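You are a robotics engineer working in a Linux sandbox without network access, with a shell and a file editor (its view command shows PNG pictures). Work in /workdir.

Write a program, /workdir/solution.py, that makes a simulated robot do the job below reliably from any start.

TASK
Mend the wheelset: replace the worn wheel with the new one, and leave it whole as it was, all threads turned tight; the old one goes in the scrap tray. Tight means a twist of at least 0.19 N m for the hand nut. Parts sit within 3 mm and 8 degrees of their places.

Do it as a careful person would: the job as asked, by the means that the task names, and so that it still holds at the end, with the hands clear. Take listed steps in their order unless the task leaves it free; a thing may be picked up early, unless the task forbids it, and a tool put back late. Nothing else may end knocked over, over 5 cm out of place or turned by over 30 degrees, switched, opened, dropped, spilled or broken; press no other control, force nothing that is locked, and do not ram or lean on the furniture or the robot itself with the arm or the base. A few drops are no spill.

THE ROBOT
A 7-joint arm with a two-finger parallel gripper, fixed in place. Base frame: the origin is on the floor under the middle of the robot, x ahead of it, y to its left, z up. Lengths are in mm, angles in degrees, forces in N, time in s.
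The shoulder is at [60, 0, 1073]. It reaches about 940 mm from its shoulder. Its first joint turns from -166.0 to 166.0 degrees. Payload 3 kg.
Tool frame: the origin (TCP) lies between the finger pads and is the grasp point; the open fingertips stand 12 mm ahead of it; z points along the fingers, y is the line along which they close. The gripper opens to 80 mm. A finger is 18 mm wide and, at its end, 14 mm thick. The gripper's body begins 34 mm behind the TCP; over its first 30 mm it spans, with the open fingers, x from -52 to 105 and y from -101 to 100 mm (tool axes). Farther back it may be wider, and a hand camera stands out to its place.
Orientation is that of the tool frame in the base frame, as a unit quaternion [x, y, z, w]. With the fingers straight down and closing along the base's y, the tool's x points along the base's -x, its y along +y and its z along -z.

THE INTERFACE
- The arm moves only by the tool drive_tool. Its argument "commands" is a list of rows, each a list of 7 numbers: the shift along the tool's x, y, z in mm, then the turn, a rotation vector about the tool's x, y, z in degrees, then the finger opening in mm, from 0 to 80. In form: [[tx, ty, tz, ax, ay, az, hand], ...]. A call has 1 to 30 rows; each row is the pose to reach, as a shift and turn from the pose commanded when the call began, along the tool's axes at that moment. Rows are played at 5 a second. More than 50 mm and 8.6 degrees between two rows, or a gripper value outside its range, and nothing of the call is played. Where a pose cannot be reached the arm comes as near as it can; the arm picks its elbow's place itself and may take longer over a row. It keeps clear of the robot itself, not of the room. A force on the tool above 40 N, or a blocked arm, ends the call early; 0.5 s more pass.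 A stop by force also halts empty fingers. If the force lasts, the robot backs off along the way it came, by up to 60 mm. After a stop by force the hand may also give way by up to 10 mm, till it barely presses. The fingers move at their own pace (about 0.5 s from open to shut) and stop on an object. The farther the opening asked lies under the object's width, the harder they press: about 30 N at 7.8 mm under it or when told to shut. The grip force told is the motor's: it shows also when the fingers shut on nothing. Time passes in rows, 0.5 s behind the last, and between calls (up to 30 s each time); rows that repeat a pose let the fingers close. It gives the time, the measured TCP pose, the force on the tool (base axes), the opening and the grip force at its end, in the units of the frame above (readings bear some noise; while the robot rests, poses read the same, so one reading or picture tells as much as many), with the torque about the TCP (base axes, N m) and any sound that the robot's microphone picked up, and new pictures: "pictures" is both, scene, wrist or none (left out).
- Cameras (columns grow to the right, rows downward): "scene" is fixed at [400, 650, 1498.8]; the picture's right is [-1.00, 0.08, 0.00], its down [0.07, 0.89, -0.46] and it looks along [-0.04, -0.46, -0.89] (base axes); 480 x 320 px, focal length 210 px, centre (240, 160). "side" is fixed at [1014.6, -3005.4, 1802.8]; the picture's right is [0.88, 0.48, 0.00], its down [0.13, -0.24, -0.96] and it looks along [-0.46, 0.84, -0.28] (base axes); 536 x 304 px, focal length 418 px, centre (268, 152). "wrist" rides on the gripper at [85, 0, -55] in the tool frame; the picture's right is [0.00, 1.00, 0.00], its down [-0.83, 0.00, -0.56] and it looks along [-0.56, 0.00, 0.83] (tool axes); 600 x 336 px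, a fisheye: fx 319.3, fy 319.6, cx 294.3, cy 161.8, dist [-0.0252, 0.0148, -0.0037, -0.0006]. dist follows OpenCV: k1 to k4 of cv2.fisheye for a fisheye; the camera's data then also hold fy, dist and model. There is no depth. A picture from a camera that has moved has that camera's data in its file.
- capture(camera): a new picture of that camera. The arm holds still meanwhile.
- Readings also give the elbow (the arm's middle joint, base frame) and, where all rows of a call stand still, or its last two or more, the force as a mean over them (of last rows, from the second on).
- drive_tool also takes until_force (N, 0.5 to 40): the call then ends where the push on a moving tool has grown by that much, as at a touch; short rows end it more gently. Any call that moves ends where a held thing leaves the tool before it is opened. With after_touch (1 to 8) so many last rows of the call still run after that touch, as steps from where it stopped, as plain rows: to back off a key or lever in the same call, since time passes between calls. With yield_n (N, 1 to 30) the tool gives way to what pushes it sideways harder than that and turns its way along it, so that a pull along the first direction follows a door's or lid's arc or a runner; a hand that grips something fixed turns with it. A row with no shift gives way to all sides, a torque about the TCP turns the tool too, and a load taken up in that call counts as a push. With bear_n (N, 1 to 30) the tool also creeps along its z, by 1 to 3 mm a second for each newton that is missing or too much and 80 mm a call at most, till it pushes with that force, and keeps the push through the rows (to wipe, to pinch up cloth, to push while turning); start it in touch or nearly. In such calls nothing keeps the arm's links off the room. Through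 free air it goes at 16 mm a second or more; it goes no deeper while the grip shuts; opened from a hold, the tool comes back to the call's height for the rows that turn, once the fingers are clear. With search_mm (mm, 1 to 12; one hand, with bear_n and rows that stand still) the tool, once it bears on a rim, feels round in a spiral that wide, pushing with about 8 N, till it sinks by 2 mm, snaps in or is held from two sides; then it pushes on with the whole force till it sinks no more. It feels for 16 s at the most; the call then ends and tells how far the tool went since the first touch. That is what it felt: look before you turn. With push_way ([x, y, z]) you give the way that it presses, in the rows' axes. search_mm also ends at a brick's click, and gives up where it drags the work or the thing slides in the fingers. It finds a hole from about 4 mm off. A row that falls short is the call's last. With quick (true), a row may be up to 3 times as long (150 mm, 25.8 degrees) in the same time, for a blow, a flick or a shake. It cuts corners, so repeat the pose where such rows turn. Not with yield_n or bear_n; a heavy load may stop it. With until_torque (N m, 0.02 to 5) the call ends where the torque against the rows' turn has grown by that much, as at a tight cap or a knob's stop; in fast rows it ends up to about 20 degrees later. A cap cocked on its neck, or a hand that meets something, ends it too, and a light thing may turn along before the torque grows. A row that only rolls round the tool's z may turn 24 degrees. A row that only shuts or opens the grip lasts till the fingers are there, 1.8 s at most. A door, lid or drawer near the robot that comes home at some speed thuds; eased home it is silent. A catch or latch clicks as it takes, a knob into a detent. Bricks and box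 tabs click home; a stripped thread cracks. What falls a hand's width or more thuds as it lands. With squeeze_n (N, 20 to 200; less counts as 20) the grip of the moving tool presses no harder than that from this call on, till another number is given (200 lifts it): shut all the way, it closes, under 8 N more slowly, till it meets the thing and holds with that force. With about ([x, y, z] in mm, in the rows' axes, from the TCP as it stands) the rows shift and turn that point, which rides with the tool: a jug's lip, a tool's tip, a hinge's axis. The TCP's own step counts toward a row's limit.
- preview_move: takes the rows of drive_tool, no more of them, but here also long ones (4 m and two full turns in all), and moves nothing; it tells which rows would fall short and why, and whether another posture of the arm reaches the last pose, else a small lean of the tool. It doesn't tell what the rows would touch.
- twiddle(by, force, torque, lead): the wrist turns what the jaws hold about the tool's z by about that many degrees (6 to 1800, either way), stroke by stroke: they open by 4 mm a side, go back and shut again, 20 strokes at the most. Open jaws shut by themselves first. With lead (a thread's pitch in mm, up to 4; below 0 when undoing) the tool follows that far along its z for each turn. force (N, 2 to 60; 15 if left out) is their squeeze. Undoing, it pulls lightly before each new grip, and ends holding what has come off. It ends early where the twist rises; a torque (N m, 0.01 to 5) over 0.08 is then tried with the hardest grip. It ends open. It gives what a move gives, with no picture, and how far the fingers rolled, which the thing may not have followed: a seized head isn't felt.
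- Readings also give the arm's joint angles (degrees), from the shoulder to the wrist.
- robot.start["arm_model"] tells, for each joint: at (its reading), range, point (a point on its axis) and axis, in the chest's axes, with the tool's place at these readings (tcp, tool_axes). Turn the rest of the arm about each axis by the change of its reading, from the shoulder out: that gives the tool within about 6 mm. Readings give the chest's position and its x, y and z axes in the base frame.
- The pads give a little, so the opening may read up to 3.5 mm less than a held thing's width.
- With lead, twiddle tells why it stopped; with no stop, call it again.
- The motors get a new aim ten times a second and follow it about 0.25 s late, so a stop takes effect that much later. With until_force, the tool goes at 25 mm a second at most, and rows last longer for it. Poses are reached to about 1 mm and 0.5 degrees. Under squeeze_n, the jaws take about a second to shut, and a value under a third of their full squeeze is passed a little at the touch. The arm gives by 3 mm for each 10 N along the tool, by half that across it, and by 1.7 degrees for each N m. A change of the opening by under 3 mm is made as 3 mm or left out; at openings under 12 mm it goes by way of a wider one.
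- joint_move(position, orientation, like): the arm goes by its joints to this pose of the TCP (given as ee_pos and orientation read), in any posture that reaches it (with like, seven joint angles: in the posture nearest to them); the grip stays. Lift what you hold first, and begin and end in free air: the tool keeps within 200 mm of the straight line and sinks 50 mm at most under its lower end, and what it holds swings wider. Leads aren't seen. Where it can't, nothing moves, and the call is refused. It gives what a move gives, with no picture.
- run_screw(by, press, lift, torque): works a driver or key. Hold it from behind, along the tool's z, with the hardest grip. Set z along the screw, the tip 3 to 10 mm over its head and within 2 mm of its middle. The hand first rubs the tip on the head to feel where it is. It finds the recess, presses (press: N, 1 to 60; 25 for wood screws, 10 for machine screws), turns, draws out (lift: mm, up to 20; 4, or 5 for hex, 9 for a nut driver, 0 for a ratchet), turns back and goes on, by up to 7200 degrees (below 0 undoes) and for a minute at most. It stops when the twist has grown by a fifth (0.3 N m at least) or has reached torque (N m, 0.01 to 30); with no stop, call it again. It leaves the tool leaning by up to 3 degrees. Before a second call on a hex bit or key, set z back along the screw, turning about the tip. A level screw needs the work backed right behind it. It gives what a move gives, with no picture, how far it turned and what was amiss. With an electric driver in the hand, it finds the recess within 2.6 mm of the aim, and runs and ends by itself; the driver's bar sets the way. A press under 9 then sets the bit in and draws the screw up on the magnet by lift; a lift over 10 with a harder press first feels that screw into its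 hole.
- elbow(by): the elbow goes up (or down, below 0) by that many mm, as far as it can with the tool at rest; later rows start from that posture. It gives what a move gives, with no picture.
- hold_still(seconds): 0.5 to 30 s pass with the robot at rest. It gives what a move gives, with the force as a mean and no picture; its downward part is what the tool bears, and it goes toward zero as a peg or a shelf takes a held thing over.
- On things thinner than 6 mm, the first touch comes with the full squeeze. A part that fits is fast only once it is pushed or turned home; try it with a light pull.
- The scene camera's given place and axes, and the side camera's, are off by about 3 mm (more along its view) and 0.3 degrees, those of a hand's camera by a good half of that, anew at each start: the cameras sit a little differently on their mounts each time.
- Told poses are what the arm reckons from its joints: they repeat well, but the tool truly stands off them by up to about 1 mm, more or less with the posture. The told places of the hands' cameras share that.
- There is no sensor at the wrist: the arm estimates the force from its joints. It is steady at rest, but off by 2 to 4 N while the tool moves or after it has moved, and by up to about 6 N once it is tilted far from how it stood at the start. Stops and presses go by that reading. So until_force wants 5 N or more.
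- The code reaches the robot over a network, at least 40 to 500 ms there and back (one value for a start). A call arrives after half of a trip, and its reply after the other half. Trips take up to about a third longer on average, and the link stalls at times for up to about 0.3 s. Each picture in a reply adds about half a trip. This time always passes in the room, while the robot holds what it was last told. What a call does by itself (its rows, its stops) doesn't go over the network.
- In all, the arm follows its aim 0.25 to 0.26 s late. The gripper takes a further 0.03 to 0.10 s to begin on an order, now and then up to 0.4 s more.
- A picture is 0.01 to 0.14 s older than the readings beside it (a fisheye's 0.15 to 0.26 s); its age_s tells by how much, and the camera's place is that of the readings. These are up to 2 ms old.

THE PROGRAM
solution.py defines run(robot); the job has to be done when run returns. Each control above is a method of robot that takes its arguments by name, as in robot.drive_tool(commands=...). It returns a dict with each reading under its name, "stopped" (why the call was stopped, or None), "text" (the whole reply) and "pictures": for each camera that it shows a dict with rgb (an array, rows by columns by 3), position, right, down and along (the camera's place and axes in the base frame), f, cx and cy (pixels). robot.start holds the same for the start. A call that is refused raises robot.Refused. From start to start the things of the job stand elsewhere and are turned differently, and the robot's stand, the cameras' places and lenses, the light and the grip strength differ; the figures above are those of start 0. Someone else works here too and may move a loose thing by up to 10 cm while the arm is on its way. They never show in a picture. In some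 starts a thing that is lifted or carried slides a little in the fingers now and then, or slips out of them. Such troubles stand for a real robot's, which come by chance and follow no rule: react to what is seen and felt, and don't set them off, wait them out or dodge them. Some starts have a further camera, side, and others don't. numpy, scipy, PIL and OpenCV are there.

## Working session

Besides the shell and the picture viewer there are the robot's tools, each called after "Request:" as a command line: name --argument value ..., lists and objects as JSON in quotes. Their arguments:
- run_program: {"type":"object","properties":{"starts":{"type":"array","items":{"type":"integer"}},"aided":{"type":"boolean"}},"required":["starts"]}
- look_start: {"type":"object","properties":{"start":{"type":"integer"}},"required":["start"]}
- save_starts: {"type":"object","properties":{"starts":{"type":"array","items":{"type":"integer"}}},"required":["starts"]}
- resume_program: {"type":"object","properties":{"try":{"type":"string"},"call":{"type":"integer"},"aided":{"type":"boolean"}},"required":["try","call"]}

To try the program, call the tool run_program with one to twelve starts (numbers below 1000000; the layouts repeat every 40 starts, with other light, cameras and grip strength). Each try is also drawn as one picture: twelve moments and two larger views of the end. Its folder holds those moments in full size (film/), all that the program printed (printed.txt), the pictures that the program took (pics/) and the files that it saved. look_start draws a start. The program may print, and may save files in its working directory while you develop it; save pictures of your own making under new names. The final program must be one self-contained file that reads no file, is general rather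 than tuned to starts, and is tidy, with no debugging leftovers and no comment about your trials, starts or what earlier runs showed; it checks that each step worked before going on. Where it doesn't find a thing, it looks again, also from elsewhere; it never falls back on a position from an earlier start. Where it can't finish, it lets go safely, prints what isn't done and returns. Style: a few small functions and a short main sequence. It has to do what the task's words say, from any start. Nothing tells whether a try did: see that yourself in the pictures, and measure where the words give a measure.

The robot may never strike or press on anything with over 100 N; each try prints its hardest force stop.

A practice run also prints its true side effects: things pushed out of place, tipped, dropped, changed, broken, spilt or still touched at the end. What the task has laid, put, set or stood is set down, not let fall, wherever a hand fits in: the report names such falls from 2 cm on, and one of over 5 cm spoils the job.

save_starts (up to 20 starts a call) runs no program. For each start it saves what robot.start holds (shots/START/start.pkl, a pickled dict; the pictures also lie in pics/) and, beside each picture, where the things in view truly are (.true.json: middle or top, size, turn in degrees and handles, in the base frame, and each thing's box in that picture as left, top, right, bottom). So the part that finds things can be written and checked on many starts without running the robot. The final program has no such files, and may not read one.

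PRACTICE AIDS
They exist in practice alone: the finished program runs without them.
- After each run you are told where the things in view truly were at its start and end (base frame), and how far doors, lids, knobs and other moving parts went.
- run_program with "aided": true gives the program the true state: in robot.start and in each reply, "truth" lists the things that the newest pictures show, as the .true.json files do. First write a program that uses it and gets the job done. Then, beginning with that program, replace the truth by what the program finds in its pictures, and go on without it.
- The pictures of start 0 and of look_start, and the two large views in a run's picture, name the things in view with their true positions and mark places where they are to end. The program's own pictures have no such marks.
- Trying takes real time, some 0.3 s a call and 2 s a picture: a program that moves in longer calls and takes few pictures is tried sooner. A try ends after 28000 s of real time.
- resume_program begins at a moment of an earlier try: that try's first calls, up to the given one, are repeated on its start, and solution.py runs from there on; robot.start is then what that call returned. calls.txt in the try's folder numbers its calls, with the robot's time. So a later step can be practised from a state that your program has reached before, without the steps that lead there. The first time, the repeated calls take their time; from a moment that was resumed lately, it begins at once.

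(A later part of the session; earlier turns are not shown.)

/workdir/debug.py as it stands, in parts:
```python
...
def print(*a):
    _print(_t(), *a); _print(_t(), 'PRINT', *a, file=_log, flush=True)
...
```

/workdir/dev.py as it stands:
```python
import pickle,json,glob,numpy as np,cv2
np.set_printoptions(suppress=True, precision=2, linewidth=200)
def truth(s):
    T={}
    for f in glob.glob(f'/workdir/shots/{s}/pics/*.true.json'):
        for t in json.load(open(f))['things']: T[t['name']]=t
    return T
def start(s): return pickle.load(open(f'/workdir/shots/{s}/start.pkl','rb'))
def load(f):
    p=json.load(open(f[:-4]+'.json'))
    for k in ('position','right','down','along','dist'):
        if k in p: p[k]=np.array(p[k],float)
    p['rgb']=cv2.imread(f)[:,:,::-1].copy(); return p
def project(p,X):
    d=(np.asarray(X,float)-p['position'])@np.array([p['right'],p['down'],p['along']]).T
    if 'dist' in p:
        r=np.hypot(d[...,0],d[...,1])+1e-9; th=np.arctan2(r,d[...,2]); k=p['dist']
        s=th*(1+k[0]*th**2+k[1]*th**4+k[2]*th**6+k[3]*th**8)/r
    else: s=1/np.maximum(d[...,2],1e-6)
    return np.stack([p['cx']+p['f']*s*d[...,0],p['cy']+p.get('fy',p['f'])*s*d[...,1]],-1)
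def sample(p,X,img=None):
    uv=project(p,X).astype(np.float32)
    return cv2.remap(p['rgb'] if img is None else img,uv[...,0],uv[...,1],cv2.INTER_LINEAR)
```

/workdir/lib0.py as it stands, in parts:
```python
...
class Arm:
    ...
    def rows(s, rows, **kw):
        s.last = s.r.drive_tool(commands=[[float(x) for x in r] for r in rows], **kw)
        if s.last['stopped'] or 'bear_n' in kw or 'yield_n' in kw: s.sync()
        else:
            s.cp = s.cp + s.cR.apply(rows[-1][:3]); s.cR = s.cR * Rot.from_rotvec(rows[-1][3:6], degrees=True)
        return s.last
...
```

Request:
run_program --starts '[103,312,313,314,315,316,317,318,319,320,321,322]'

```text
start 103: the program ran to its end; ended at 521 s after 317 calls; force stops 0; side effects: none; picture: runs/034_start103/film.png
truly, at the start (base frame, mm): roughing wheel middle [190.0, 723.0, 784.0], turned 0.0 degrees; polishing wheel middle [190.0, 723.0, 812.0], turned 0.0 degrees; new wheel middle [47.0, 656.0, 754.0], turned -85.0 degrees; clamp flange middle [190.0, 723.0, 859.0], turned 0.0 degrees; hand nut middle [190.0, 723.0, 878.0], turned 0.0 degrees; worn wheel middle [190.0, 723.0, 840.0], turned 0.0 degrees; scrap tray top [347.0, 768.0, 744.0], turned -180.0 degrees; teal mailer right front ear middle [-245.0, 568.0, 741.0], turned to -0.0 degrees (shut 90.0, open 0.0); spray carton middle [-80.0, 598.0, 751.0], turned 90.0 degrees
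truly, at the end (base frame, mm): roughing wheel middle [190.0, 723.0, 784.0], turned 0.0 degrees; polishing wheel middle [190.0, 723.0, 812.0], turned 0.0 degrees; new wheel middle [190.0, 723.0, 840.0], turned 1.0 degrees; clamp flange middle [189.0, 723.0, 859.0], turned -24.0 degrees; hand nut middle [190.0, 723.0, 878.0], turned 66.0 degrees; worn wheel middle [345.0, 763.0, 758.0], turned 80.0 degrees; scrap tray top [347.0, 768.0, 744.0], turned -180.0 degrees
truly, parts that move: teal mailer right front ear turns from 90 (shut) to 0 (open) degrees: -0 at the start, -0 to -0 on the way, -0 at the end; teal mailer right inner wall turns from 90 (shut) to 0 (open) degrees: 0 at the start, 0 to 0 on the way, 0 at the end; teal mailer right wall top turns from 90 (shut) to 0 (open) degrees: 0 at the start, 0 to 0 on the way, 0 at the end; teal mailer right back ear turns from 90 (shut) to 0 (open) degrees: 0 at the start, 0 to 0 on the way, 0 at the end; teal mailer right outer wall turns from 90 (shut) to 0 (open) degrees: -0 at the start, -0 to -0 on the way, -0 at the end; teal mailer right lid wing turns from 90 (shut) to 0 (open) degrees: 0 at the start, 0 to 0 on the way, 0 at the end
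 515.3 the wheel set is mended

start 312: the program ran to its end; ended at 607 s after 345 calls; force stops 0; side effects: none; picture: runs/034_start312/film.png
truly, at the start (base frame, mm): roughing wheel middle [573.0, 260.0, 784.0], turned -90.0 degrees; polishing wheel middle [573.0, 260.0, 812.0], turned -90.0 degrees; new wheel middle [609.0, 424.0, 754.0], turned -63.0 degrees; clamp flange middle [573.0, 260.0, 859.0], turned -90.0 degrees; hand nut middle [573.0, 260.0, 878.0], turned -90.0 degrees; worn wheel middle [573.0, 260.0, 840.0], turned -90.0 degrees; scrap tray top [618.0, 103.0, 744.0], turned 90.0 degrees; battery middle [567.0, -75.0, 768.0], turned -90.0 degrees; battery middle [567.0, -110.0, 768.0], turned -90.0 degrees; target lamp middle [567.0, -145.0, 756.0], turned -90.0 degrees; marker pin middle [567.0, -177.0, 757.0], turned -90.0 degrees; parts stand middle [567.0, -153.0, 748.0], turned -90.0 degrees; lens stop middle [642.0, -70.0, 762.0], turned -90.0 degrees; marker pin middle [567.0, -207.0, 757.0], turned -90.0 degrees; marker pin middle [567.0, -237.0, 757.0], turned -90.0 degrees; axis wheel middle [647.0, -145.0, 746.0], turned -90.0 degrees
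truly, at the end (base frame, mm): roughing wheel middle [573.0, 260.0, 784.0], turned -90.0 degrees; polishing wheel middle [573.0, 260.0, 812.0], turned -90.0 degrees; new wheel middle [573.0, 261.0, 840.0], turned -89.0 degrees; clamp flange middle [573.0, 261.0, 859.0], turned -118.0 degrees; hand nut middle [573.0, 260.0, 878.0], turned 96.0 degrees; worn wheel middle [617.0, 103.0, 758.0], turned -30.0 degrees; scrap tray top [618.0, 103.0, 744.0], turned 90.0 degrees; scrap tray middle [618.0, 103.0, 750.0], turned -90.0 degrees
truly, parts that move: teal mailer right inner wall turns from 90 (shut) to 0 (open) degrees: 0 at the start, 0 to 0 on the way, 0 at the end; teal mailer right wall top turns from 90 (shut) to 0 (open) degrees: 0 at the start, 0 to 0 on the way, 0 at the end; teal mailer right outer wall turns from 90 (shut) to 0 (open) degrees: -0 at the start, -0 to -0 on the way, -0 at the end; teal mailer right front ear turns from 90 (shut) to 0 (open) degrees: -0 at the start, -0 to -0 on the way, -0 at the end; teal mailer right back ear turns from 90 (shut) to 0 (open) degrees: 0 at the start, 0 to 0 on the way, 0 at the end; teal mailer right lid wing turns from 90 (shut) to 0 (open) degrees: 0 at the start, 0 to 0 on the way, 0 at the end
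 601.2 the wheel set is mended

start 313: the program ran to its end; ended at 704 s after 345 calls; force stops 0; side effects: none; picture: runs/034_start313/film.png
truly, at the start (base frame, mm): roughing wheel middle [723.0, 260.0, 784.0], turned -90.0 degrees; polishing wheel middle [723.0, 260.0, 812.0], turned -90.0 degrees; new wheel middle [822.0, 399.0, 754.0], turned -166.0 degrees; clamp flange middle [723.0, 260.0, 859.0], turned -90.0 degrees; hand nut middle [723.0, 260.0, 878.0], turned -90.0 degrees; worn wheel middle [723.0, 260.0, 840.0], turned -90.0 degrees; scrap tray top [768.0, 103.0, 744.0], turned 90.0 degrees
truly, at the end (base frame, mm): roughing wheel middle [723.0, 260.0, 784.0], turned -90.0 degrees; polishing wheel middle [723.0, 260.0, 812.0], turned -90.0 degrees; new wheel middle [724.0, 260.0, 840.0], turned -88.0 degrees; clamp flange middle [723.0, 261.0, 859.0], turned -166.0 degrees; hand nut middle [723.0, 260.0, 878.0], turned -87.0 degrees; worn wheel middle [765.0, 104.0, 758.0], turned -40.0 degrees; scrap tray top [768.0, 103.0, 744.0], turned 90.0 degrees
truly, parts that move: teal mailer right inner wall turns from 90 (shut) to 0 (open) degrees: 0 at the start, 0 to 0 on the way, 0 at the end; teal mailer right wall top turns from 90 (shut) to 0 (open) degrees: 0 at the start, 0 to 0 on the way, 0 at the end; teal mailer right outer wall turns from 90 (shut) to 0 (open) degrees: -0 at the start, -0 to -0 on the way, -0 at the end; teal mailer right front ear turns from 90 (shut) to 0 (open) degrees: -0 at the start, -0 to -0 on the way, -0 at the end; teal mailer right back ear turns from 90 (shut) to 0 (open) degrees: 0 at the start, 0 to 0 on the way, 0 at the end; teal mailer right lid wing turns from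 90 (shut) to 0 (open) degrees: 0 at the start, 0 to 0 on the way, 0 at the end; teal mailer back wall turns from 90 (shut) to 0 (open) degrees: -0 at the start, -0 to -0 on the way, -0 at the end
 357.8 setback: the new wheel needs another grip
 694.7 the wheel set is mended

start 314: the program ran to its end; ended at 534 s after 279 calls; force stops 0; side effects: none; picture: runs/034_start314/film.png
truly, at the start (base frame, mm): roughing wheel middle [257.0, 695.0, 784.0], turned -45.0 degrees; polishing wheel middle [257.0, 695.0, 812.0], turned -45.0 degrees; new wheel middle [145.0, 796.0, 754.0], turned 133.0 degrees; clamp flange middle [257.0, 695.0, 859.0], turned -45.0 degrees; hand nut middle [257.0, 695.0, 878.0], turned -45.0 degrees; worn wheel middle [257.0, 695.0, 840.0], turned -45.0 degrees; scrap tray top [400.0, 616.0, 744.0], turned 135.0 degrees
truly, at the end (base frame, mm): roughing wheel middle [257.0, 695.0, 784.0], turned -45.0 degrees; polishing wheel middle [257.0, 695.0, 812.0], turned -45.0 degrees; new wheel middle [145.0, 796.0, 754.0], turned 133.0 degrees; clamp flange middle [76.0, 836.0, 746.0], turned -168.0 degrees; hand nut middle [99.0, 670.0, 752.0], turned 110.0 degrees; worn wheel middle [257.0, 695.0, 840.0], turned -45.0 degrees; scrap tray top [400.0, 616.0, 744.0], turned 135.0 degrees
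truly, parts that move: teal mailer right inner wall turns from 90 (shut) to 0 (open) degrees: 0 at the start, 0 to 0 on the way, 0 at the end; teal mailer right wall top turns from 90 (shut) to 0 (open) degrees: 0 at the start, 0 to 0 on the way, 0 at the end; teal mailer right outer wall turns from 90 (shut) to 0 (open) degrees: -0 at the start, -0 to -0 on the way, -0 at the end; teal mailer right front ear turns from 90 (shut) to 0 (open) degrees: -0 at the start, -0 to -0 on the way, -0 at the end; teal mailer right back ear turns from 90 (shut) to 0 (open) degrees: 0 at the start, 0 to 0 on the way, 0 at the end; teal mailer right lid wing turns from 90 (shut) to 0 (open) degrees: 0 at the start, 0 to 0 on the way, 0 at the end
 196.5 setback: the clamp flange slipped out of the fingers
 256.4 setback: the clamp flange was not found
 309.7 setback: the clamp flange was not found
 364.4 setback: the clamp flange was not found
 417.4 setback: the clamp flange was not found
 470.8 setback: the clamp flange was not found
 525.4 setback: the clamp flange was not found
 530.3 stopped: too many setbacks; not done: take off the clamp flange, scrap the worn wheel, put on the new wheel, put on the clamp flange, put on the hand nut

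start 315: the program ran to its end; ended at 574 s after 348 calls; force stops 0; side effects: none; picture: runs/034_start315/film.png
truly, at the start (base frame, mm): roughing wheel middle [695.0, -257.0, 784.0], turned -135.0 degrees; polishing wheel middle [695.0, -257.0, 812.0], turned -135.0 degrees; new wheel middle [879.0, -198.0, 754.0], turned -141.0 degrees; clamp flange middle [695.0, -257.0, 859.0], turned -135.0 degrees; hand nut middle [695.0, -257.0, 878.0], turned -135.0 degrees; worn wheel middle [695.0, -257.0, 840.0], turned -135.0 degrees; scrap tray top [616.0, -400.0, 744.0], turned 45.0 degrees; battery middle [429.0, -514.0, 768.0], turned -135.0 degrees; battery middle [454.0, -489.0, 768.0], turned -135.0 degrees; marker pin middle [382.0, -562.0, 757.0], turned -135.0 degrees; target lamp middle [404.0, -539.0, 756.0], turned -135.0 degrees; marker pin middle [361.0, -583.0, 757.0], turned -135.0 degrees; marker pin middle [339.0, -604.0, 757.0], turned -135.0 degrees; parts stand middle [399.0, -545.0, 748.0], turned -135.0 degrees; lens stop middle [510.0, -539.0, 762.0], turned -135.0 degrees; battery cover middle [401.0, -641.0, 751.0], turned -135.0 degrees
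truly, at the end (base frame, mm): roughing wheel middle [695.0, -257.0, 784.0], turned -135.0 degrees; polishing wheel middle [695.0, -257.0, 812.0], turned -135.0 degrees; new wheel middle [695.0, -257.0, 840.0], turned -133.0 degrees; clamp flange middle [695.0, -257.0, 859.0], turned -93.0 degrees; hand nut middle [695.0, -257.0, 878.0], turned 53.0 degrees; worn wheel middle [613.0, -397.0, 758.0], turned 165.0 degrees; scrap tray top [616.0, -400.0, 744.0], turned 45.0 degrees
truly, parts that move: teal mailer right inner wall turns from 90 (shut) to 0 (open) degrees: 0 at the start, 0 to 0 on the way, 0 at the end; teal mailer right wall top turns from 90 (shut) to 0 (open) degrees: 0 at the start, 0 to 0 on the way, 0 at the end; teal mailer right outer wall turns from 90 (shut) to 0 (open) degrees: -0 at the start, -0 to -0 on the way, -0 at the end; teal mailer right front ear turns from 90 (shut) to 0 (open) degrees: -0 at the start, -0 to -0 on the way, -0 at the end; teal mailer right back ear turns from 90 (shut) to 0 (open) degrees: 0 at the start, 0 to 0 on the way, 0 at the end; teal mailer right lid wing turns from 90 (shut) to 0 (open) degrees: 0 at the start, 0 to 0 on the way, 0 at the end
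 290.7 setback: the new wheel needs another grip
 568.7 the wheel set is mended

start 316: the program ran to its end; ended at 634 s after 394 calls; force stops 0; side effects: ws worn was dropped, not set down; picture: runs/034_start316/film.png
truly, at the start (base frame, mm): roughing wheel middle [240.0, 573.0, 784.0], turned 0.0 degrees; polishing wheel middle [240.0, 573.0, 812.0], turned 0.0 degrees; new wheel middle [229.0, 684.0, 754.0], turned -30.0 degrees; clamp flange middle [240.0, 573.0, 859.0], turned 0.0 degrees; hand nut middle [240.0, 573.0, 878.0], turned 0.0 degrees; worn wheel middle [240.0, 573.0, 840.0], turned 0.0 degrees; scrap tray top [397.0, 618.0, 744.0], turned -180.0 degrees
truly, at the end (base frame, mm): roughing wheel middle [240.0, 573.0, 784.0], turned 0.0 degrees; polishing wheel middle [240.0, 573.0, 812.0], turned 0.0 degrees; new wheel middle [241.0, 573.0, 840.0], turned 0.0 degrees; clamp flange middle [240.0, 574.0, 859.0], turned -49.0 degrees; hand nut middle [240.0, 573.0, 878.0], turned 71.0 degrees; worn wheel middle [399.0, 616.0, 758.0], turned 115.0 degrees; scrap tray top [396.0, 619.0, 744.0], turned -180.0 degrees
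truly, parts that move: teal mailer right inner wall turns from 90 (shut) to 0 (open) degrees: 0 at the start, 0 to 0 on the way, 0 at the end; teal mailer right wall top turns from 90 (shut) to 0 (open) degrees: 0 at the start, 0 to 0 on the way, 0 at the end; teal mailer right outer wall turns from 90 (shut) to 0 (open) degrees: -0 at the start, -0 to -0 on the way, -0 at the end; teal mailer right back ear turns from 90 (shut) to 0 (open) degrees: 0 at the start, 0 to 0 on the way, 0 at the end; teal mailer right lid wing turns from 90 (shut) to 0 (open) degrees: 0 at the start, 0 to 0 on the way, 0 at the end; teal mailer back wall turns from 90 (shut) to 0 (open) degrees: -0 at the start, -0 to -0 on the way, -0 at the end; teal mailer lid turns from 90 (shut) to 0 (open) degrees: -0 at the start, -0 to -0 on the way, -0 at the end; teal mailer right front ear turns from 90 (shut) to 0 (open) degrees: -0 at the start, -0 to -0 on the way, -0 at the end
 229.7 setback: the worn wheel slipped out of the fingers
 321.8 setback: the new wheel needs another grip
 324.1 while letting go: the new wheel slipped out of the fingers
 358.8 setback: the new wheel needs another grip
 626.9 the wheel set is mended

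start 317: the program ran to its end; ended at 590 s after 386 calls; force stops 0; side effects: none; picture: runs/034_start317/film.png
truly, at the start (base frame, mm): roughing wheel middle [575.0, 518.0, 784.0], turned -45.0 degrees; polishing wheel middle [575.0, 518.0, 812.0], turned -45.0 degrees; new wheel middle [561.0, 683.0, 754.0], turned 6.0 degrees; clamp flange middle [575.0, 518.0, 859.0], turned -45.0 degrees; hand nut middle [575.0, 518.0, 878.0], turned -45.0 degrees; worn wheel middle [575.0, 518.0, 840.0], turned -45.0 degrees; scrap tray top [718.0, 439.0, 744.0], turned 135.0 degrees
truly, at the end (base frame, mm): roughing wheel middle [575.0, 518.0, 784.0], turned -45.0 degrees; polishing wheel middle [575.0, 518.0, 812.0], turned -45.0 degrees; new wheel middle [576.0, 518.0, 840.0], turned -44.0 degrees; clamp flange middle [575.0, 518.0, 859.0], turned -8.0 degrees; hand nut middle [575.0, 518.0, 878.0], turned 138.0 degrees; worn wheel middle [716.0, 438.0, 758.0], turned 25.0 degrees; scrap tray top [718.0, 439.0, 744.0], turned 135.0 degrees
truly, parts that move: teal mailer right inner wall turns from 90 (shut) to 0 (open) degrees: 0 at the start, 0 to 0 on the way, 0 at the end; teal mailer right wall top turns from 90 (shut) to 0 (open) degrees: 0 at the start, 0 to 0 on the way, 0 at the end; teal mailer right outer wall turns from 90 (shut) to 0 (open) degrees: -0 at the start, -0 to -0 on the way, -0 at the end; teal mailer right back ear turns from 90 (shut) to 0 (open) degrees: 0 at the start, 0 to 0 on the way, 0 at the end; teal mailer right front ear turns from 90 (shut) to 0 (open) degrees: -0 at the start, -0 to -0 on the way, -0 at the end; teal mailer right lid wing turns from 90 (shut) to 0 (open) degrees: 0 at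 the start, 0 to 0 on the way, 0 at the end
 286.2 setback: the new wheel needs another grip
 585.2 the wheel set is mended

start 318: the program ran to its end; ended at 582 s after 329 calls; force stops 0; side effects: none; picture: runs/034_start318/film.png
truly, at the start (base frame, mm): roughing wheel middle [623.0, 310.0, 784.0], turned -90.0 degrees; polishing wheel middle [623.0, 310.0, 812.0], turned -90.0 degrees; new wheel middle [735.0, 456.0, 754.0], turned -110.0 degrees; clamp flange middle [623.0, 310.0, 859.0], turned -90.0 degrees; hand nut middle [623.0, 310.0, 878.0], turned -90.0 degrees; worn wheel middle [623.0, 310.0, 840.0], turned -90.0 degrees; scrap tray top [668.0, 153.0, 744.0], turned 90.0 degrees; battery middle [617.0, -25.0, 768.0], turned -90.0 degrees; battery middle [617.0, -60.0, 768.0], turned -90.0 degrees; target lamp middle [617.0, -95.0, 756.0], turned -90.0 degrees; marker pin middle [617.0, -127.0, 757.0], turned -90.0 degrees; parts stand middle [617.0, -103.0, 748.0], turned -90.0 degrees; marker pin middle [617.0, -157.0, 757.0], turned -90.0 degrees; lens stop middle [692.0, -20.0, 762.0], turned -90.0 degrees; marker pin middle [617.0, -187.0, 757.0], turned -90.0 degrees; axis wheel middle [697.0, -95.0, 746.0], turned -90.0 degrees
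truly, at the end (base frame, mm): roughing wheel middle [623.0, 310.0, 784.0], turned -90.0 degrees; polishing wheel middle [623.0, 310.0, 812.0], turned -90.0 degrees; new wheel middle [623.0, 311.0, 840.0], turned -85.0 degrees; clamp flange middle [623.0, 310.0, 859.0], turned 178.0 degrees; hand nut middle [623.0, 310.0, 878.0], turned 43.0 degrees; worn wheel middle [665.0, 155.0, 758.0], turned -30.0 degrees; scrap tray top [668.0, 153.0, 744.0], turned 90.0 degrees
truly, parts that move: teal mailer right inner wall turns from 90 (shut) to 0 (open) degrees: 0 at the start, 0 to 0 on the way, 0 at the end; teal mailer right wall top turns from 90 (shut) to 0 (open) degrees: 0 at the start, 0 to 0 on the way, 0 at the end; teal mailer right outer wall turns from 90 (shut) to 0 (open) degrees: -0 at the start, -0 to -0 on the way, -0 at the end; teal mailer right front ear turns from 90 (shut) to 0 (open) degrees: -0 at the start, -0 to -0 on the way, -0 at the end; teal mailer right back ear turns from 90 (shut) to 0 (open) degrees: 0 at the start, 0 to 0 on the way, 0 at the end; teal mailer right lid wing turns from 90 (shut) to 0 (open) degrees: 0 at the start, 0 to 0 on the way, 0 at the end
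 575.7 the wheel set is mended

start 319: the program ran to its end; ended at 573 s after 319 calls; force stops 0; side effects: none; picture: runs/034_start319/film.png
truly, at the start (base frame, mm): roughing wheel middle [646.0, 306.0, 784.0], turned -45.0 degrees; polishing wheel middle [646.0, 306.0, 812.0], turned -45.0 degrees; new wheel middle [601.0, 461.0, 754.0], turned 17.0 degrees; clamp flange middle [646.0, 306.0, 859.0], turned -45.0 degrees; hand nut middle [646.0, 306.0, 878.0], turned -45.0 degrees; worn wheel middle [646.0, 306.0, 840.0], turned -45.0 degrees; scrap tray top [788.0, 227.0, 744.0], turned 135.0 degrees; teal mailer right front ear middle [229.0, 504.0, 741.0], turned to -0.0 degrees (shut 90.0, open 0.0); spray carton middle [366.0, 409.0, 751.0], turned 45.0 degrees; teal mailer right wall top middle [322.0, 534.0, 741.0], turned to 0.0 degrees (shut 90.0, open 0.0); teal mailer right outer wall middle [297.0, 559.0, 741.0], turned to -0.0 degrees (shut 90.0, open 0.0); teal mailer right inner wall middle [346.0, 510.0, 741.0], turned to 0.0 degrees (shut 90.0, open 0.0); teal mailer front wall middle [139.0, 592.0, 741.0], turned to 0.0 degrees (shut 90.0, open 0.0); teal mailer middle [202.0, 654.0, 741.0], turned -45.0 degrees
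truly, at the end (base frame, mm): roughing wheel middle [646.0, 306.0, 784.0], turned -45.0 degrees; polishing wheel middle [646.0, 306.0, 812.0], turned -45.0 degrees; new wheel middle [646.0, 306.0, 840.0], turned -46.0 degrees; clamp flange middle [646.0, 307.0, 859.0], turned -83.0 degrees; hand nut middle [646.0, 306.0, 878.0], turned 26.0 degrees; worn wheel middle [783.0, 228.0, 758.0], turned 59.0 degrees; scrap tray top [788.0, 227.0, 744.0], turned 135.0 degrees
truly, parts that move: teal mailer right front ear turns from 90 (shut) to 0 (open) degrees: -0 at the start, -0 to -0 on the way, -0 at the end; teal mailer right wall top turns from 90 (shut) to 0 (open) degrees: 0 at the start, 0 to 0 on the way, 0 at the end; teal mailer right outer wall turns from 90 (shut) to 0 (open) degrees: -0 at the start, -0 to -0 on the way, -0 at the end; teal mailer right inner wall turns from 90 (shut) to 0 (open) degrees: 0 at the start, 0 to 0 on the way, 0 at the end; teal mailer front wall turns from 90 (shut) to 0 (open) degrees: 0 at the start, 0 to 0 on the way, 0 at the end; teal mailer right back ear turns from 90 (shut) to 0 (open) degrees: 0 at the start, 0 to 0 on the way, 0 at the end; teal mailer right lid wing turns from 90 (shut) to 0 (open) degrees: 0 at the start, 0 to 0 on the way, 0 at the end
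 566.1 the wheel set is mended

start 320: the program ran to its end; ended at 631 s after 343 calls; force stops 0; side effects: none; picture: runs/034_start320/film.png
truly, at the start (base frame, mm): roughing wheel middle [575.0, 448.0, 784.0], turned -45.0 degrees; polishing wheel middle [575.0, 448.0, 812.0], turned -45.0 degrees; new wheel middle [544.0, 620.0, 754.0], turned 12.0 degrees; clamp flange middle [575.0, 448.0, 859.0], turned -45.0 degrees; hand nut middle [575.0, 448.0, 878.0], turned -45.0 degrees; worn wheel middle [575.0, 448.0, 840.0], turned -45.0 degrees; scrap tray top [718.0, 368.0, 744.0], turned 135.0 degrees
truly, at the end (base frame, mm): roughing wheel middle [575.0, 448.0, 784.0], turned -45.0 degrees; polishing wheel middle [575.0, 448.0, 812.0], turned -45.0 degrees; new wheel middle [576.0, 448.0, 840.0], turned -45.0 degrees; clamp flange middle [575.0, 448.0, 859.0], turned -27.0 degrees; hand nut middle [575.0, 448.0, 878.0], turned -139.0 degrees; worn wheel middle [715.0, 368.0, 758.0], turned -155.0 degrees; scrap tray top [718.0, 368.0, 744.0], turned 135.0 degrees
truly, parts that move: teal mailer right inner wall turns from 90 (shut) to 0 (open) degrees: 0 at the start, 0 to 0 on the way, 0 at the end; teal mailer right wall top turns from 90 (shut) to 0 (open) degrees: 0 at the start, 0 to 0 on the way, 0 at the end; teal mailer right outer wall turns from 90 (shut) to 0 (open) degrees: -0 at the start, -0 to -0 on the way, -0 at the end; teal mailer right back ear turns from 90 (shut) to 0 (open) degrees: 0 at the start, 0 to 0 on the way, 0 at the end; teal mailer right front ear turns from 90 (shut) to 0 (open) degrees: -0 at the start, -0 to -0 on the way, -0 at the end; teal mailer right lid wing turns from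 90 (shut) to 0 (open) degrees: 0 at the start, 0 to 0 on the way, 0 at the end
 622.4 the wheel set is mended

start 321: the program ran to its end; ended at 574 s after 327 calls; force stops 0; side effects: none; picture: runs/034_start321/film.png
truly, at the start (base frame, mm): roughing wheel middle [589.0, -363.0, 784.0], turned -135.0 degrees; polishing wheel middle [589.0, -363.0, 812.0], turned -135.0 degrees; new wheel middle [725.0, -268.0, 754.0], turned 159.0 degrees; clamp flange middle [589.0, -363.0, 859.0], turned -135.0 degrees; hand nut middle [589.0, -363.0, 878.0], turned -135.0 degrees; worn wheel middle [589.0, -363.0, 840.0], turned -135.0 degrees; scrap tray top [510.0, -506.0, 744.0], turned 45.0 degrees
truly, at the end (base frame, mm): roughing wheel middle [589.0, -363.0, 784.0], turned -135.0 degrees; polishing wheel middle [589.0, -363.0, 812.0], turned -135.0 degrees; new wheel middle [590.0, -363.0, 840.0], turned -133.0 degrees; clamp flange middle [590.0, -363.0, 859.0], turned 169.0 degrees; hand nut middle [589.0, -363.0, 878.0], turned 72.0 degrees; worn wheel middle [507.0, -503.0, 758.0], turned -51.0 degrees; scrap tray top [510.0, -506.0, 744.0], turned 45.0 degrees
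truly, parts that move: teal mailer right inner wall turns from 90 (shut) to 0 (open) degrees: 0 at the start, 0 to 0 on the way, 0 at the end; teal mailer right wall top turns from 90 (shut) to 0 (open) degrees: 0 at the start, 0 to 0 on the way, 0 at the end; teal mailer right outer wall turns from 90 (shut) to 0 (open) degrees: -0 at the start, -0 to -0 on the way, -0 at the end; teal mailer right front ear turns from 90 (shut) to 0 (open) degrees: -0 at the start, -0 to -0 on the way, -0 at the end; teal mailer right back ear turns from 90 (shut) to 0 (open) degrees: 0 at the start, 0 to 0 on the way, 0 at the end; teal mailer right lid wing turns from 90 (shut) to 0 (open) degrees: 0 at the start, 0 to 0 on the way, 0 at the end
 567.8 the wheel set is mended

start 322: the program ran to its end; ended at 693 s after 377 calls; force stops 0; side effects: none; picture: runs/034_start322/film.png
truly, at the start (base frame, mm): roughing wheel middle [646.0, 306.0, 784.0], turned -45.0 degrees; polishing wheel middle [646.0, 306.0, 812.0], turned -45.0 degrees; new wheel middle [704.0, 417.0, 754.0], turned 117.0 degrees; clamp flange middle [646.0, 306.0, 859.0], turned -45.0 degrees; hand nut middle [646.0, 306.0, 878.0], turned -45.0 degrees; worn wheel middle [646.0, 306.0, 840.0], turned -45.0 degrees; scrap tray top [788.0, 227.0, 744.0], turned 135.0 degrees
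truly, at the end (base frame, mm): roughing wheel middle [646.0, 306.0, 784.0], turned -45.0 degrees; polishing wheel middle [646.0, 306.0, 812.0], turned -45.0 degrees; new wheel middle [646.0, 306.0, 840.0], turned -46.0 degrees; clamp flange middle [646.0, 306.0, 859.0], turned -54.0 degrees; hand nut middle [646.0, 306.0, 878.0], turned -47.0 degrees; worn wheel middle [783.0, 226.0, 758.0], turned -65.0 degrees; scrap tray top [788.0, 227.0, 744.0], turned 135.0 degrees
truly, parts that move: teal mailer right inner wall turns from 90 (shut) to 0 (open) degrees: 0 at the start, 0 to 0 on the way, 0 at the end; teal mailer right wall top turns from 90 (shut) to 0 (open) degrees: 0 at the start, 0 to 0 on the way, 0 at the end; teal mailer right lid wing turns from 90 (shut) to 0 (open) degrees: 0 at the start, 0 to 0 on the way, 0 at the end; teal mailer right front ear turns from 90 (shut) to 0 (open) degrees: -0 at the start, -0 to -0 on the way, -0 at the end; teal mailer right outer wall turns from 90 (shut) to 0 (open) degrees: -0 at the start, -0 to -0 on the way, -0 at the end; teal mailer right back ear turns from 90 (shut) to 0 (open) degrees: 0 at the start, 0 to 0 on the way, 0 at the end; teal mailer back wall turns from 90 (shut) to 0 (open) degrees: -0 at the start, -0 to -0 on the way, -0 at the end; teal mailer front wall turns from 90 (shut) to 0 (open) degrees: 0 at the start, 0 to 0 on the way, 0 at the end
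 170.2 setback: the hand nut slipped out of the fingers
 685.2 the wheel set is mended
```

```bash
cd /workdir; grep -n "" runs/034_start316/log.txt | sed -n '/>> take worn/,/>> find_key/p' | cut -d: -f2- | sed 's/ j \[[^]]*\]//; s/ Tz [^ ]*//' | cut -c1-210 | grep -v "VIEW\|>> spot_tray" | sed -n '18,100p'
```

```text
 217.6   MEASURE worn wheel  [0.96] [240.   573.35 826.14] tilt 0.2 x 0.0 
 218.5 #142 rows 1 {} p [238.8, 573.0, 882.7] sw -0.5 tilt 0.4 F [0.0, 1.1, -0.4] w 63.9 g 0.0 
 220.1 #143 rows 5 {'until_force': 7} p [239.9, 573.8, 858.5] sw 0.0 tilt 0.1 F [-3.6, 3.8, -1.4] w 63.9 g 0.0 
 221.1 #144 rows 2 {'pictures': 'wrist'} p [239.9, 573.7, 858.8] sw 0.0 tilt 0.1 F [-3.6, 3.7, -1.5] w 63.9 g 0.0 
 221.1   MEASURE worn wheel  [0.92] [239.87 573.24 825.96] tilt 0.2 x 0.0 
 222.2 #145 rows 2 {'until_force': 6} p [239.9, 572.4, 855.1] sw 0.0 tilt 0.1 F [-2.0, 0.8, -0.3] w 63.9 g 0.1 
 223.6 #146 rows 1 {'squeeze_n': 200} p [239.8, 572.4, 855.1] sw 0.0 tilt 0.1 F [-2.0, 0.0, 0.3] w 45.5 g 34.8 
 223.6 >> draw_off
 226.8 #147 rows 13 {'until_force': 15} p [240.1, 572.2, 919.3] sw 0.1 tilt 0.1 F [-0.7, 1.1, -4.6] w 45.5 g 35.4 
 226.8 >> lay_in_tray
 226.8 >> plan_put
 226.8   PLAN [394.47 614.8  773.74] swing -9 tilt 0.3
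 227.8 #148 rows 1 {} p [240.0, 572.5, 936.0] sw 0.0 tilt 0.1 F [-2.6, -0.5, -4.8] w 45.3 g 34.0 
 229.7 #149 rows 6 {} p [393.9, 615.8, 935.2] sw -8.7 tilt 0.3 F [-0.9, -0.4, 0.2] w 0.0 g 26.8 ['heard: thud', 'stopped in row 6: the held thing left the tool; the commanded pose is now the measured one']
 229.7 PRINT setback: the worn wheel slipped out of the fingers
 229.7 >> let_go
 230.7 #150 rows 1 {'squeeze_n': 200} p [394.0, 615.6, 935.4] sw -8.6 tilt 0.4 F [-0.4, -0.3, 0.2] w 15.0 g 0.2 
 231.9 #151 rows 3 {} p [394.2, 615.5, 1005.2] sw -8.6 tilt 0.4 F [0.4, 1.0, -2.1] w 15.0 g 0.0 
 233.9   FACE 73 [203.3, 457.5, 1153.4] [ 69 -14   2 122   0  72   0] None
 236.0 #152 rows 8 {} p [361.6, 555.1, 1004.9] sw 0.1 tilt 0.2 F [-0.2, 0.5, -2.6] w 15.0 g 0.1 
 237.0 #153 rows 2 {'pictures': 'wrist'} p [361.4, 555.0, 1004.5] sw 0.1 tilt 0.1 F [0.1, 0.7, -2.7] w 15.0 g 0.2 
 237.0   -> spot_tray [397.25 615.64 740.6 ]
 237.0 >> take worn wheel
 240.4 #154 rows 1 {'squeeze_n': 200} p [361.3, 555.0, 1004.6] sw 0.1 tilt 0.1 F [0.2, 0.8, -2.6] w 80.0 g 0.0 
 240.4 >> locate worn wheel
 241.6 #155 rows 3 {} p [327.8, 492.9, 1005.9] sw 0.1 tilt 0.0 F [-0.9, 1.3, -1.7] w 80.0 g 0.0 
 242.5 #156 rows 2 {'pictures': 'wrist'} p [327.8, 493.3, 1005.7] sw 0.1 tilt 0.1 F [-0.9, 1.5, -1.7] w 80.0 g 0.1 
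 242.5   MEASURE worn wheel  [0.08, 0.06, 0.09, 0.06, 0.08, 0.1, 0.12, 0.12, 0.1, 0.07, 0.09, 0.09] None 
 242.5   MEASURE worn wheel  [0.89] [406.17 621.52 741.18] tilt 0.0 x -0.0 
 245.7 #157 rows 6 {} p [406.1, 622.4, 936.0] sw 0.3 tilt 0.1 F [0.5, 1.6, -1.0] w 80.0 g 0.3 
 246.7 #158 rows 2 {'pictures': 'wrist'} p [405.9, 621.9, 935.7] sw 0.3 tilt 0.0 F [1.0, 1.4, -1.3] w 80.0 g 0.1 
 246.7   MEASURE worn wheel  [0.93] [405.53 619.72 743.61] tilt 0.1 x 0.0 
 246.7 >> plan_grip worn wheel
 246.7   PLAN [405.5  619.72 772.11] swing -10 tilt 0.0
 248.4 #159 rows 2 {} p [406.2, 619.6, 936.0] sw -10.2 tilt 0.1 F [-0.9, -0.5, -0.6] w 80.0 g 0.1 
 250.2 #160 rows 6 {} p [406.0, 619.8, 832.7] sw -10.3 tilt 0.1 F [-1.2, 0.3, 0.1] w 80.0 g 0.0 
 251.9 #161 rows 6 {'until_force': 10} p [405.3, 619.8, 806.1] sw -9.8 tilt 0.1 F [-0.5, -0.2, -1.1] w 80.0 g 0.0 
 252.9 #162 rows 2 {'pictures': 'wrist'} p [405.3, 619.8, 806.4] sw -9.8 tilt 0.1 F [-0.5, -0.2, -1.1] w 80.0 g 0.1 
 252.9   MEASURE worn wheel  [0.96] [405.   619.5  744.48] tilt 0.2 x 0.0 
 254.0 #163 rows 2 {'pictures': 'wrist'} p [405.3, 619.8, 806.3] sw -9.8 tilt 0.1 F [-0.5, -0.2, -1.1] w 80.0 g 0.1 
 254.0   MEASURE worn wheel  [0.96] [404.99 619.46 744.45] tilt 0.2 x 0.0 
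 255.3 #164 rows 1 {} p [404.5, 619.0, 801.1] sw -9.8 tilt 0.1 F [0.8, 3.0, -0.6] w 64.0 g 0.0 
 256.9 #165 rows 5 {'until_force': 7} p [405.2, 619.9, 777.4] sw -10.2 tilt 0.5 F [1.0, 0.9, -0.7] w 64.0 g 0.0 
 257.9 #166 rows 2 {'pictures': 'wrist'} p [405.2, 619.9, 777.5] sw -10.3 tilt 0.4 F [1.1, 0.8, -0.7] w 64.0 g 0.1 
 257.9   MEASURE worn wheel  [0.95] [404.86 619.61 744.68] tilt 0.2 x 0.0 
 259.2 #167 rows 3 {'until_force': 6} p [405.2, 619.2, 772.5] sw -9.8 tilt 0.3 F [-2.4, 2.4, -0.8] w 64.0 g 0.1 
 260.6 #168 rows 1 {'squeeze_n': 200} p [405.2, 619.4, 772.7] sw -9.8 tilt 0.4 F [-1.5, 1.6, -0.1] w 45.2 g 34.7 
 262.0 #169 rows 4 {} p [405.1, 618.8, 787.0] sw -9.8 tilt 0.3 F [-0.4, 1.3, -4.8] w 45.2 g 34.6 
 262.0 >> lay_in_tray
 262.0 >> plan_put
 262.0   PLAN [397.22 616.1  772.62] swing 120 tilt 0.4
 264.4 #170 rows 8 {} p [405.6, 618.5, 936.3] sw -9.7 tilt 0.4 F [-0.9, 0.0, -4.4] w 45.2 g 35.4 
 268.1 #171 rows 16 {} p [397.3, 616.4, 935.3] sw 119.4 tilt 0.6 F [-1.5, 1.2, -4.5] w 45.2 g 35.2 
 269.9 #172 rows 6 {} p [397.1, 616.1, 833.3] sw 119.8 tilt 0.6 F [-2.7, 0.9, -3.1] w 45.2 g 35.2 
 271.6 #173 rows 6 {'until_force': 10} p [396.7, 616.1, 806.9] sw 119.8 tilt 0.4 F [0.1, 0.8, -4.5] w 45.2 g 35.0 
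 271.6 >> check_hold
 272.6 #174 rows 2 {'pictures': 'wrist'} p [396.8, 616.0, 807.0] sw 119.8 tilt 0.4 F [0.1, 1.0, -4.4] w 45.2 g 34.6 
 272.6   MEASURE worn wheel held [0.78, 0.78, 0.79, 0.73, 0.29, 0.8, 0.16] [395.33 615.68 779.19] tilt 2.3 x -178.9 
 272.6   HOLD [-1.31  0.24 27.82] axis [ 1.96 -0.  ] yaw -180.0
 272.6   -> spot_tray [399.75 618.14 740.6 ]
 272.6 >> set_down
 274.6 #175 rows 1 {} p [398.8, 616.2, 806.6] sw 119.9 tilt 0.4 F [-0.6, 1.7, -3.8] w 45.2 g 34.7 
 276.1 #176 rows 5 {'until_force': 7} p [398.8, 615.8, 782.9] sw 120.0 tilt 0.4 F [-3.3, 0.3, -4.0] w 45.2 g 34.8 
 278.4 #177 rows 9 {'until_force': 7} p [399.3, 616.1, 772.7] sw 120.0 tilt 0.5 F [-0.6, 0.6, -3.1] w 45.2 g 35.2 ['stopped in row 8: the force on the tool changed by as much as was asked; the commanded pose no
 279.3 #178 rows 1 {'squeeze_n': 200} p [399.3, 616.1, 772.8] sw 120.0 tilt 0.4 F [-0.8, 0.4, -0.2] w 63.2 g 0.1 
 280.5 #179 rows 3 {} p [398.5, 616.1, 802.9] sw 119.9 tilt 0.4 F [-2.1, 0.6, -1.2] w 63.2 g 0.0 
 280.5   -> set_down True
 282.4 #180 rows 7 {} p [398.8, 616.5, 935.5] sw 119.9 tilt 0.4 F [-0.7, 0.7, -1.0] w 63.2 g 0.1 
 286.0 #181 rows 15 {} p [363.5, 554.8, 1005.6] sw -0.2 tilt 0.4 F [-2.0, 1.8, -1.7] w 63.2 g 0.1 
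 287.0 #182 rows 2 {'pictures': 'wrist'} p [363.7, 555.0, 1006.1] sw -0.1 tilt 0.4 F [-2.7, 1.1, -1.5] w 63.2 g 0.0 
 287.0   -> spot_tray [394.75 615.64 740.6 ]
 287.0 >> find_key
```

```bash
cd /workdir && grep -n "" runs/034_start314/log.txt | sed -n '/slipped/,/not found/p' | cut -d: -f2- | grep "VIEW\|MEAS\|PRINT" | cut -c1-170 | head -42
```

```text
 196.5 PRINT setback: the clamp flange slipped out of the fingers
 204.8   VIEW 18
 204.8   MEASURE clamp flange  [0.23, 0.27, 0.31, 0.15, 0.0, 0.0, 0.0] None 
 204.8   MEASURE clamp flange  [0.42] None 
 204.8   MEASURE clamp flange  [0.47, 0.45, 0.46, 0.31, 0.32, 0.31, 0.48] None 
 209.9   VIEW 19
 209.9   MEASURE clamp flange  [0.21, 0.21, 0.17, 0.16, 0.12, 0.1, 0.05] None 
 209.9   MEASURE clamp flange  [] None 
 209.9   MEASURE clamp flange  [] None 
 214.8   VIEW 20
 214.8   MEASURE clamp flange  [0.0, 0.0, 0.0, 0.0, 0.0, 0.0, 0.0] None 
 214.8   MEASURE clamp flange  [] None 
 214.8   MEASURE clamp flange  [] None 
 224.1   VIEW 21
 224.1   MEASURE clamp flange  [0.26, 0.26, 0.27, 0.26, 0.33, 0.31, 0.23] None 
 224.1   MEASURE clamp flange  [0.24] None 
 224.1   MEASURE clamp flange  [0.25, 0.19, 0.21, 0.29, 0.24, 0.28, 0.26] None 
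 230.0   VIEW 22
 230.0   MEASURE clamp flange  [0.31, 0.28, 0.29, 0.25, 0.32, 0.31, 0.23] None 
 230.0   MEASURE clamp flange  [0.3] None 
 230.0   MEASURE clamp flange  [0.25, 0.24, 0.22, 0.29, 0.24, 0.29, 0.31] None 
 234.6   VIEW 23
 234.6   MEASURE clamp flange  [0.34, 0.2, 0.28, 0.37, 0.29, 0.16, 0.22] None 
 234.6   MEASURE clamp flange  [] None 
 234.6   MEASURE clamp flange  [] None 
 238.4   VIEW 24
 238.4   MEASURE clamp flange  [0.36, 0.32, 0.26, 0.34, 0.18, 0.14, 0.23] None 
 238.4   MEASURE clamp flange  [] None 
 238.4   MEASURE clamp flange  [] None 
 242.3   VIEW 25
 242.3   MEASURE clamp flange  [0.19, 0.24, 0.21, 0.16, 0.18, 0.15, 0.14] None 
 242.3   MEASURE clamp flange  [] None 
 242.3   MEASURE clamp flange  [] None 
 246.2   VIEW 26
 246.2   MEASURE clamp flange  [0.33, 0.32, 0.26, 0.23, 0.35, 0.25, 0.34] None 
 246.2   MEASURE clamp flange  [0.26, 0.23] None 
 246.2   MEASURE clamp flange  [0.32, 0.31, 0.29, 0.23, 0.18, 0.18, 0.3, 0.31, 0.31, 0.51, 0.44, 0.34, 0.35, 0.25] [490.97 450.88 743.7 ] tilt 11.9 x 0.6 
 252.8   VIEW 27
 252.8   MEASURE clamp flange  [0.34] None 
 252.8   MEASURE clamp flange  [0.3, 0.38, 0.34, 0.34, 0.28, 0.31, 0.29] None 
 256.4   VIEW 28
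 256.4   MEASURE clamp flange  [0.0, 0.0, 0.0, 0.0, 0.0, 0.0, 0.0] None 
```

```bash
cd /workdir && python3 - <<'E'
import glob,re
for f in sorted(glob.glob('runs/*/log.txt')):
    L=open(f).read().split('\n')
    tray=None; foot=None
    for i,l in enumerate(L):
        if '-> spot_tray [' in l: tray=l.split('spot_tray')[1]
        if 'FOOT' in l: foot=l.split('FOOT')[1].split('shift')[0]
        if 'slipped out' in l and 'PRINT' in l:
            p=re.search(r' p (\[[^]]*\])',L[i-1]); rows=re.search(r'rows (\d+)',L[i-1]); row=re.search(r'in row (\d+)',L[i-1])
            nxt=[x for x in L[i:i+400] if 'PLAN' in x][:1]
            print(f.split('/')[1], re.search(r'the (.*) slipped',l.split(':')[-1]).group(1), 'foot',[round(float(x)) for x in foot.strip(' []').split()][:2] if foot else '','at',p and p.group(1), (row and row.group(1), rows and rows.group(1)),'->',[round(float(x)) for x in nxt[0].split('[')[1].split(']')[0].split()] if nxt else None, 'tray' if 'worn' in l else '',tray if 'worn' in l else '')
E
python3 rv.py 3 0.8 034_start314:18,19,20,21,23,24
```

```text
011_start0 worn wheel foot [576, 447] at [464.5, 525.5, 853.1] ('4', '8') -> [465, 529, 770] tray  [730.65 379.78 740.6 ]
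013_start15 clamp flange foot [221, 589] at [221.0, 589.3, 907.9] ('1', '2') -> [221, 589, 867]  
013_start15 worn wheel foot [221, 589] at [221.5, 589.6, 877.8] ('6', '13') -> [221, 589, 855] tray  [363.92 509.25 740.6 ]
013_start15 worn wheel foot [221, 589] at [365.2, 509.3, 955.5] ('8', '10') -> [367, 510, 772] tray  [366.42 509.25 740.6 ]
013_start38 hand nut foot [623, 310] at [495.5, 408.0, 935.2] ('9', '9') -> None  
016_start0 clamp flange foot [575, 448] at [624.2, 291.3, 935.7] ('6', '7') -> [607, 333, 752]  
017_start15 new wheel foot [222, 589] at [258.7, 722.6, 838.3] ('3', '8') -> [258, 729, 769]  
017_start15 new wheel foot [222, 589] at [219.8, 589.5, 928.1] ('11', '11') -> None  
017_start60 clamp flange foot [372, 660] at [371.8, 660.1, 889.9] ('6', '8') -> [372, 660, 866]  
018_start41 clamp flange foot [588, -363] at [588.6, -363.1, 934.6] (None, '3') -> [588, -363, 866]  
018_start41 clamp flange foot [588, -363] at [677.9, -166.6, 763.7] (None, '3') -> [678, -167, 752]  
018_start41 hand nut foot [588, -363] at [588.3, -363.2, 933.0] (None, '3') -> [588, -363, 893]  
018_start41 hand nut foot [588, -363] at [588.1, -363.7, 921.6] (None, '3') -> [588, -363, 893]  
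018_start43 hand nut foot [723, 210] at [710.7, 223.9, 934.6] (None, '3') -> [704, 324, 756]  
018_start44 hand nut foot [645, 377] at [547.0, 443.8, 935.8] (None, '3') -> [555, 438, 757]  
018_start44 hand nut foot [645, 377] at [554.6, 439.0, 917.3] (None, '3') -> [556, 438, 757]  
018_start44 new wheel foot [645, 377] at [624.5, 455.3, 935.8] (None, '3') -> [619, 485, 776]  
018_start44 new wheel foot [645, 377] at [619.3, 486.7, 900.0] (None, '3') -> [613, 492, 777]  
018_start44 clamp flange foot [645, 377] at [493.7, 431.2, 935.5] (None, '3') -> [495, 432, 752]  
018_start44 clamp flange foot [645, 377] at [494.8, 432.4, 842.2] (None, '3') -> [492, 430, 752]  
018_start47 hand nut foot [160, -723] at [197.0, -727.1, 935.9] (None, '3') -> [388, -712, 757]  
018_start47 hand nut foot [160, -723] at [17.5, -651.2, 817.5] ('6', '6') -> [17, -650, 757]  
018_start47 hand nut foot [160, -723] at [16.9, -649.2, 883.1] ('7', '9') -> [36, -640, 754]  
018_start47 hand nut foot [160, -723] at [200.2, -568.3, 825.9] ('6', '6') -> [200, -564, 757]  
018_start47 clamp flange foot [160, -723] at [25.9, -617.9, 858.7] ('5', '9') -> [24, -617, 752]  
018_start47 clamp flange foot [160, -723] at [114.6, -687.3, 936.0] (None, '3') -> None  
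018_start48 clamp flange foot [363, 660] at [362.4, 659.6, 935.7] (None, '3') -> [363, 660, 867]  
018_start48 clamp flange foot [363, 660] at [261.4, 642.7, 936.1] (None, '3') -> None  
018_start50 hand nut foot [645, 377] at [672.5, 207.6, 816.1] (None, '3') -> [672, 207, 757]  
018_start50 hand nut foot [645, 377] at [672.1, 207.8, 827.0] (None, '3') -> [672, 207, 757]  
018_start50 new wheel foot [645, 377] at [644.3, 377.5, 935.1] (None, '3') -> [621, 499, 778]  
018_start51 hand nut foot [221, 589] at [142.2, 576.9, 935.7] (None, '3') -> None  
018_start52 hand nut foot [423, 510] at [267.4, 547.6, 876.2] (None, '3') -> [268, 549, 757]  
018_start52 clamp flange foot [423, 510] at [423.0, 510.6, 896.0] ('7', '8') -> [423, 510, 867]  
018_start52 worn wheel foot [423, 510] at [467.9, 356.4, 850.6] (None, '3') -> [468, 355, 772] tray  [467.8 355.1 740.5]
018_start52 worn wheel foot [423, 510] at [467.4, 354.9, 784.5] (None, '3') -> [467, 354, 772] tray  [465.3 352.6 740.5]
018_start52 new wheel foot [423, 510] at [463.0, 668.2, 780.5] (None, '3') -> [463, 668, 769]  
018_start52 clamp flange foot [423, 510] at [349.1, 501.7, 935.9] (None, '3') -> [308, 497, 752]  
018_start52 clamp flange foot [423, 510] at [307.3, 497.4, 772.6] (None, '3') -> [308, 500, 752]  
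018_start52 hand nut foot [423, 510] at [326.0, 636.9, 868.6] ('6', '9') -> [405, 615, 755]  
019_start100 new wheel foot [372, 661] at [240.2, 558.6, 847.4] ('4', '8') -> [238, 561, 769]  
019_start100 clamp flange foot [372, 661] at [212.6, 752.9, 830.1] ('4', '9') -> [217, 753, 752]  
019_start111 hand nut foot [391, 622] at [492.1, 496.9, 915.3] ('8', '9') -> [493, 498, 757]  
019_start111 hand nut foot [391, 622] at [493.5, 497.9, 837.8] ('4', '9') -> None  
034_start314 clamp flange foot [257, 695] at [57.0, 714.5, 935.0] ('8', '9') -> None  
034_start316 worn wheel foot [240, 573] at [393.9, 615.8, 935.2] ('6', '6') -> [406, 620, 772] tray  [394.75 615.64 740.6 ]
034_start316 new wheel foot [240, 573] at [228.9, 684.8, 936.2] ('8', '8') -> [227, 684, 769]  
034_start322 hand nut foot [645, 307] at [591.2, 348.5, 936.5] ('12', '27') -> [564, 393, 757]  
```

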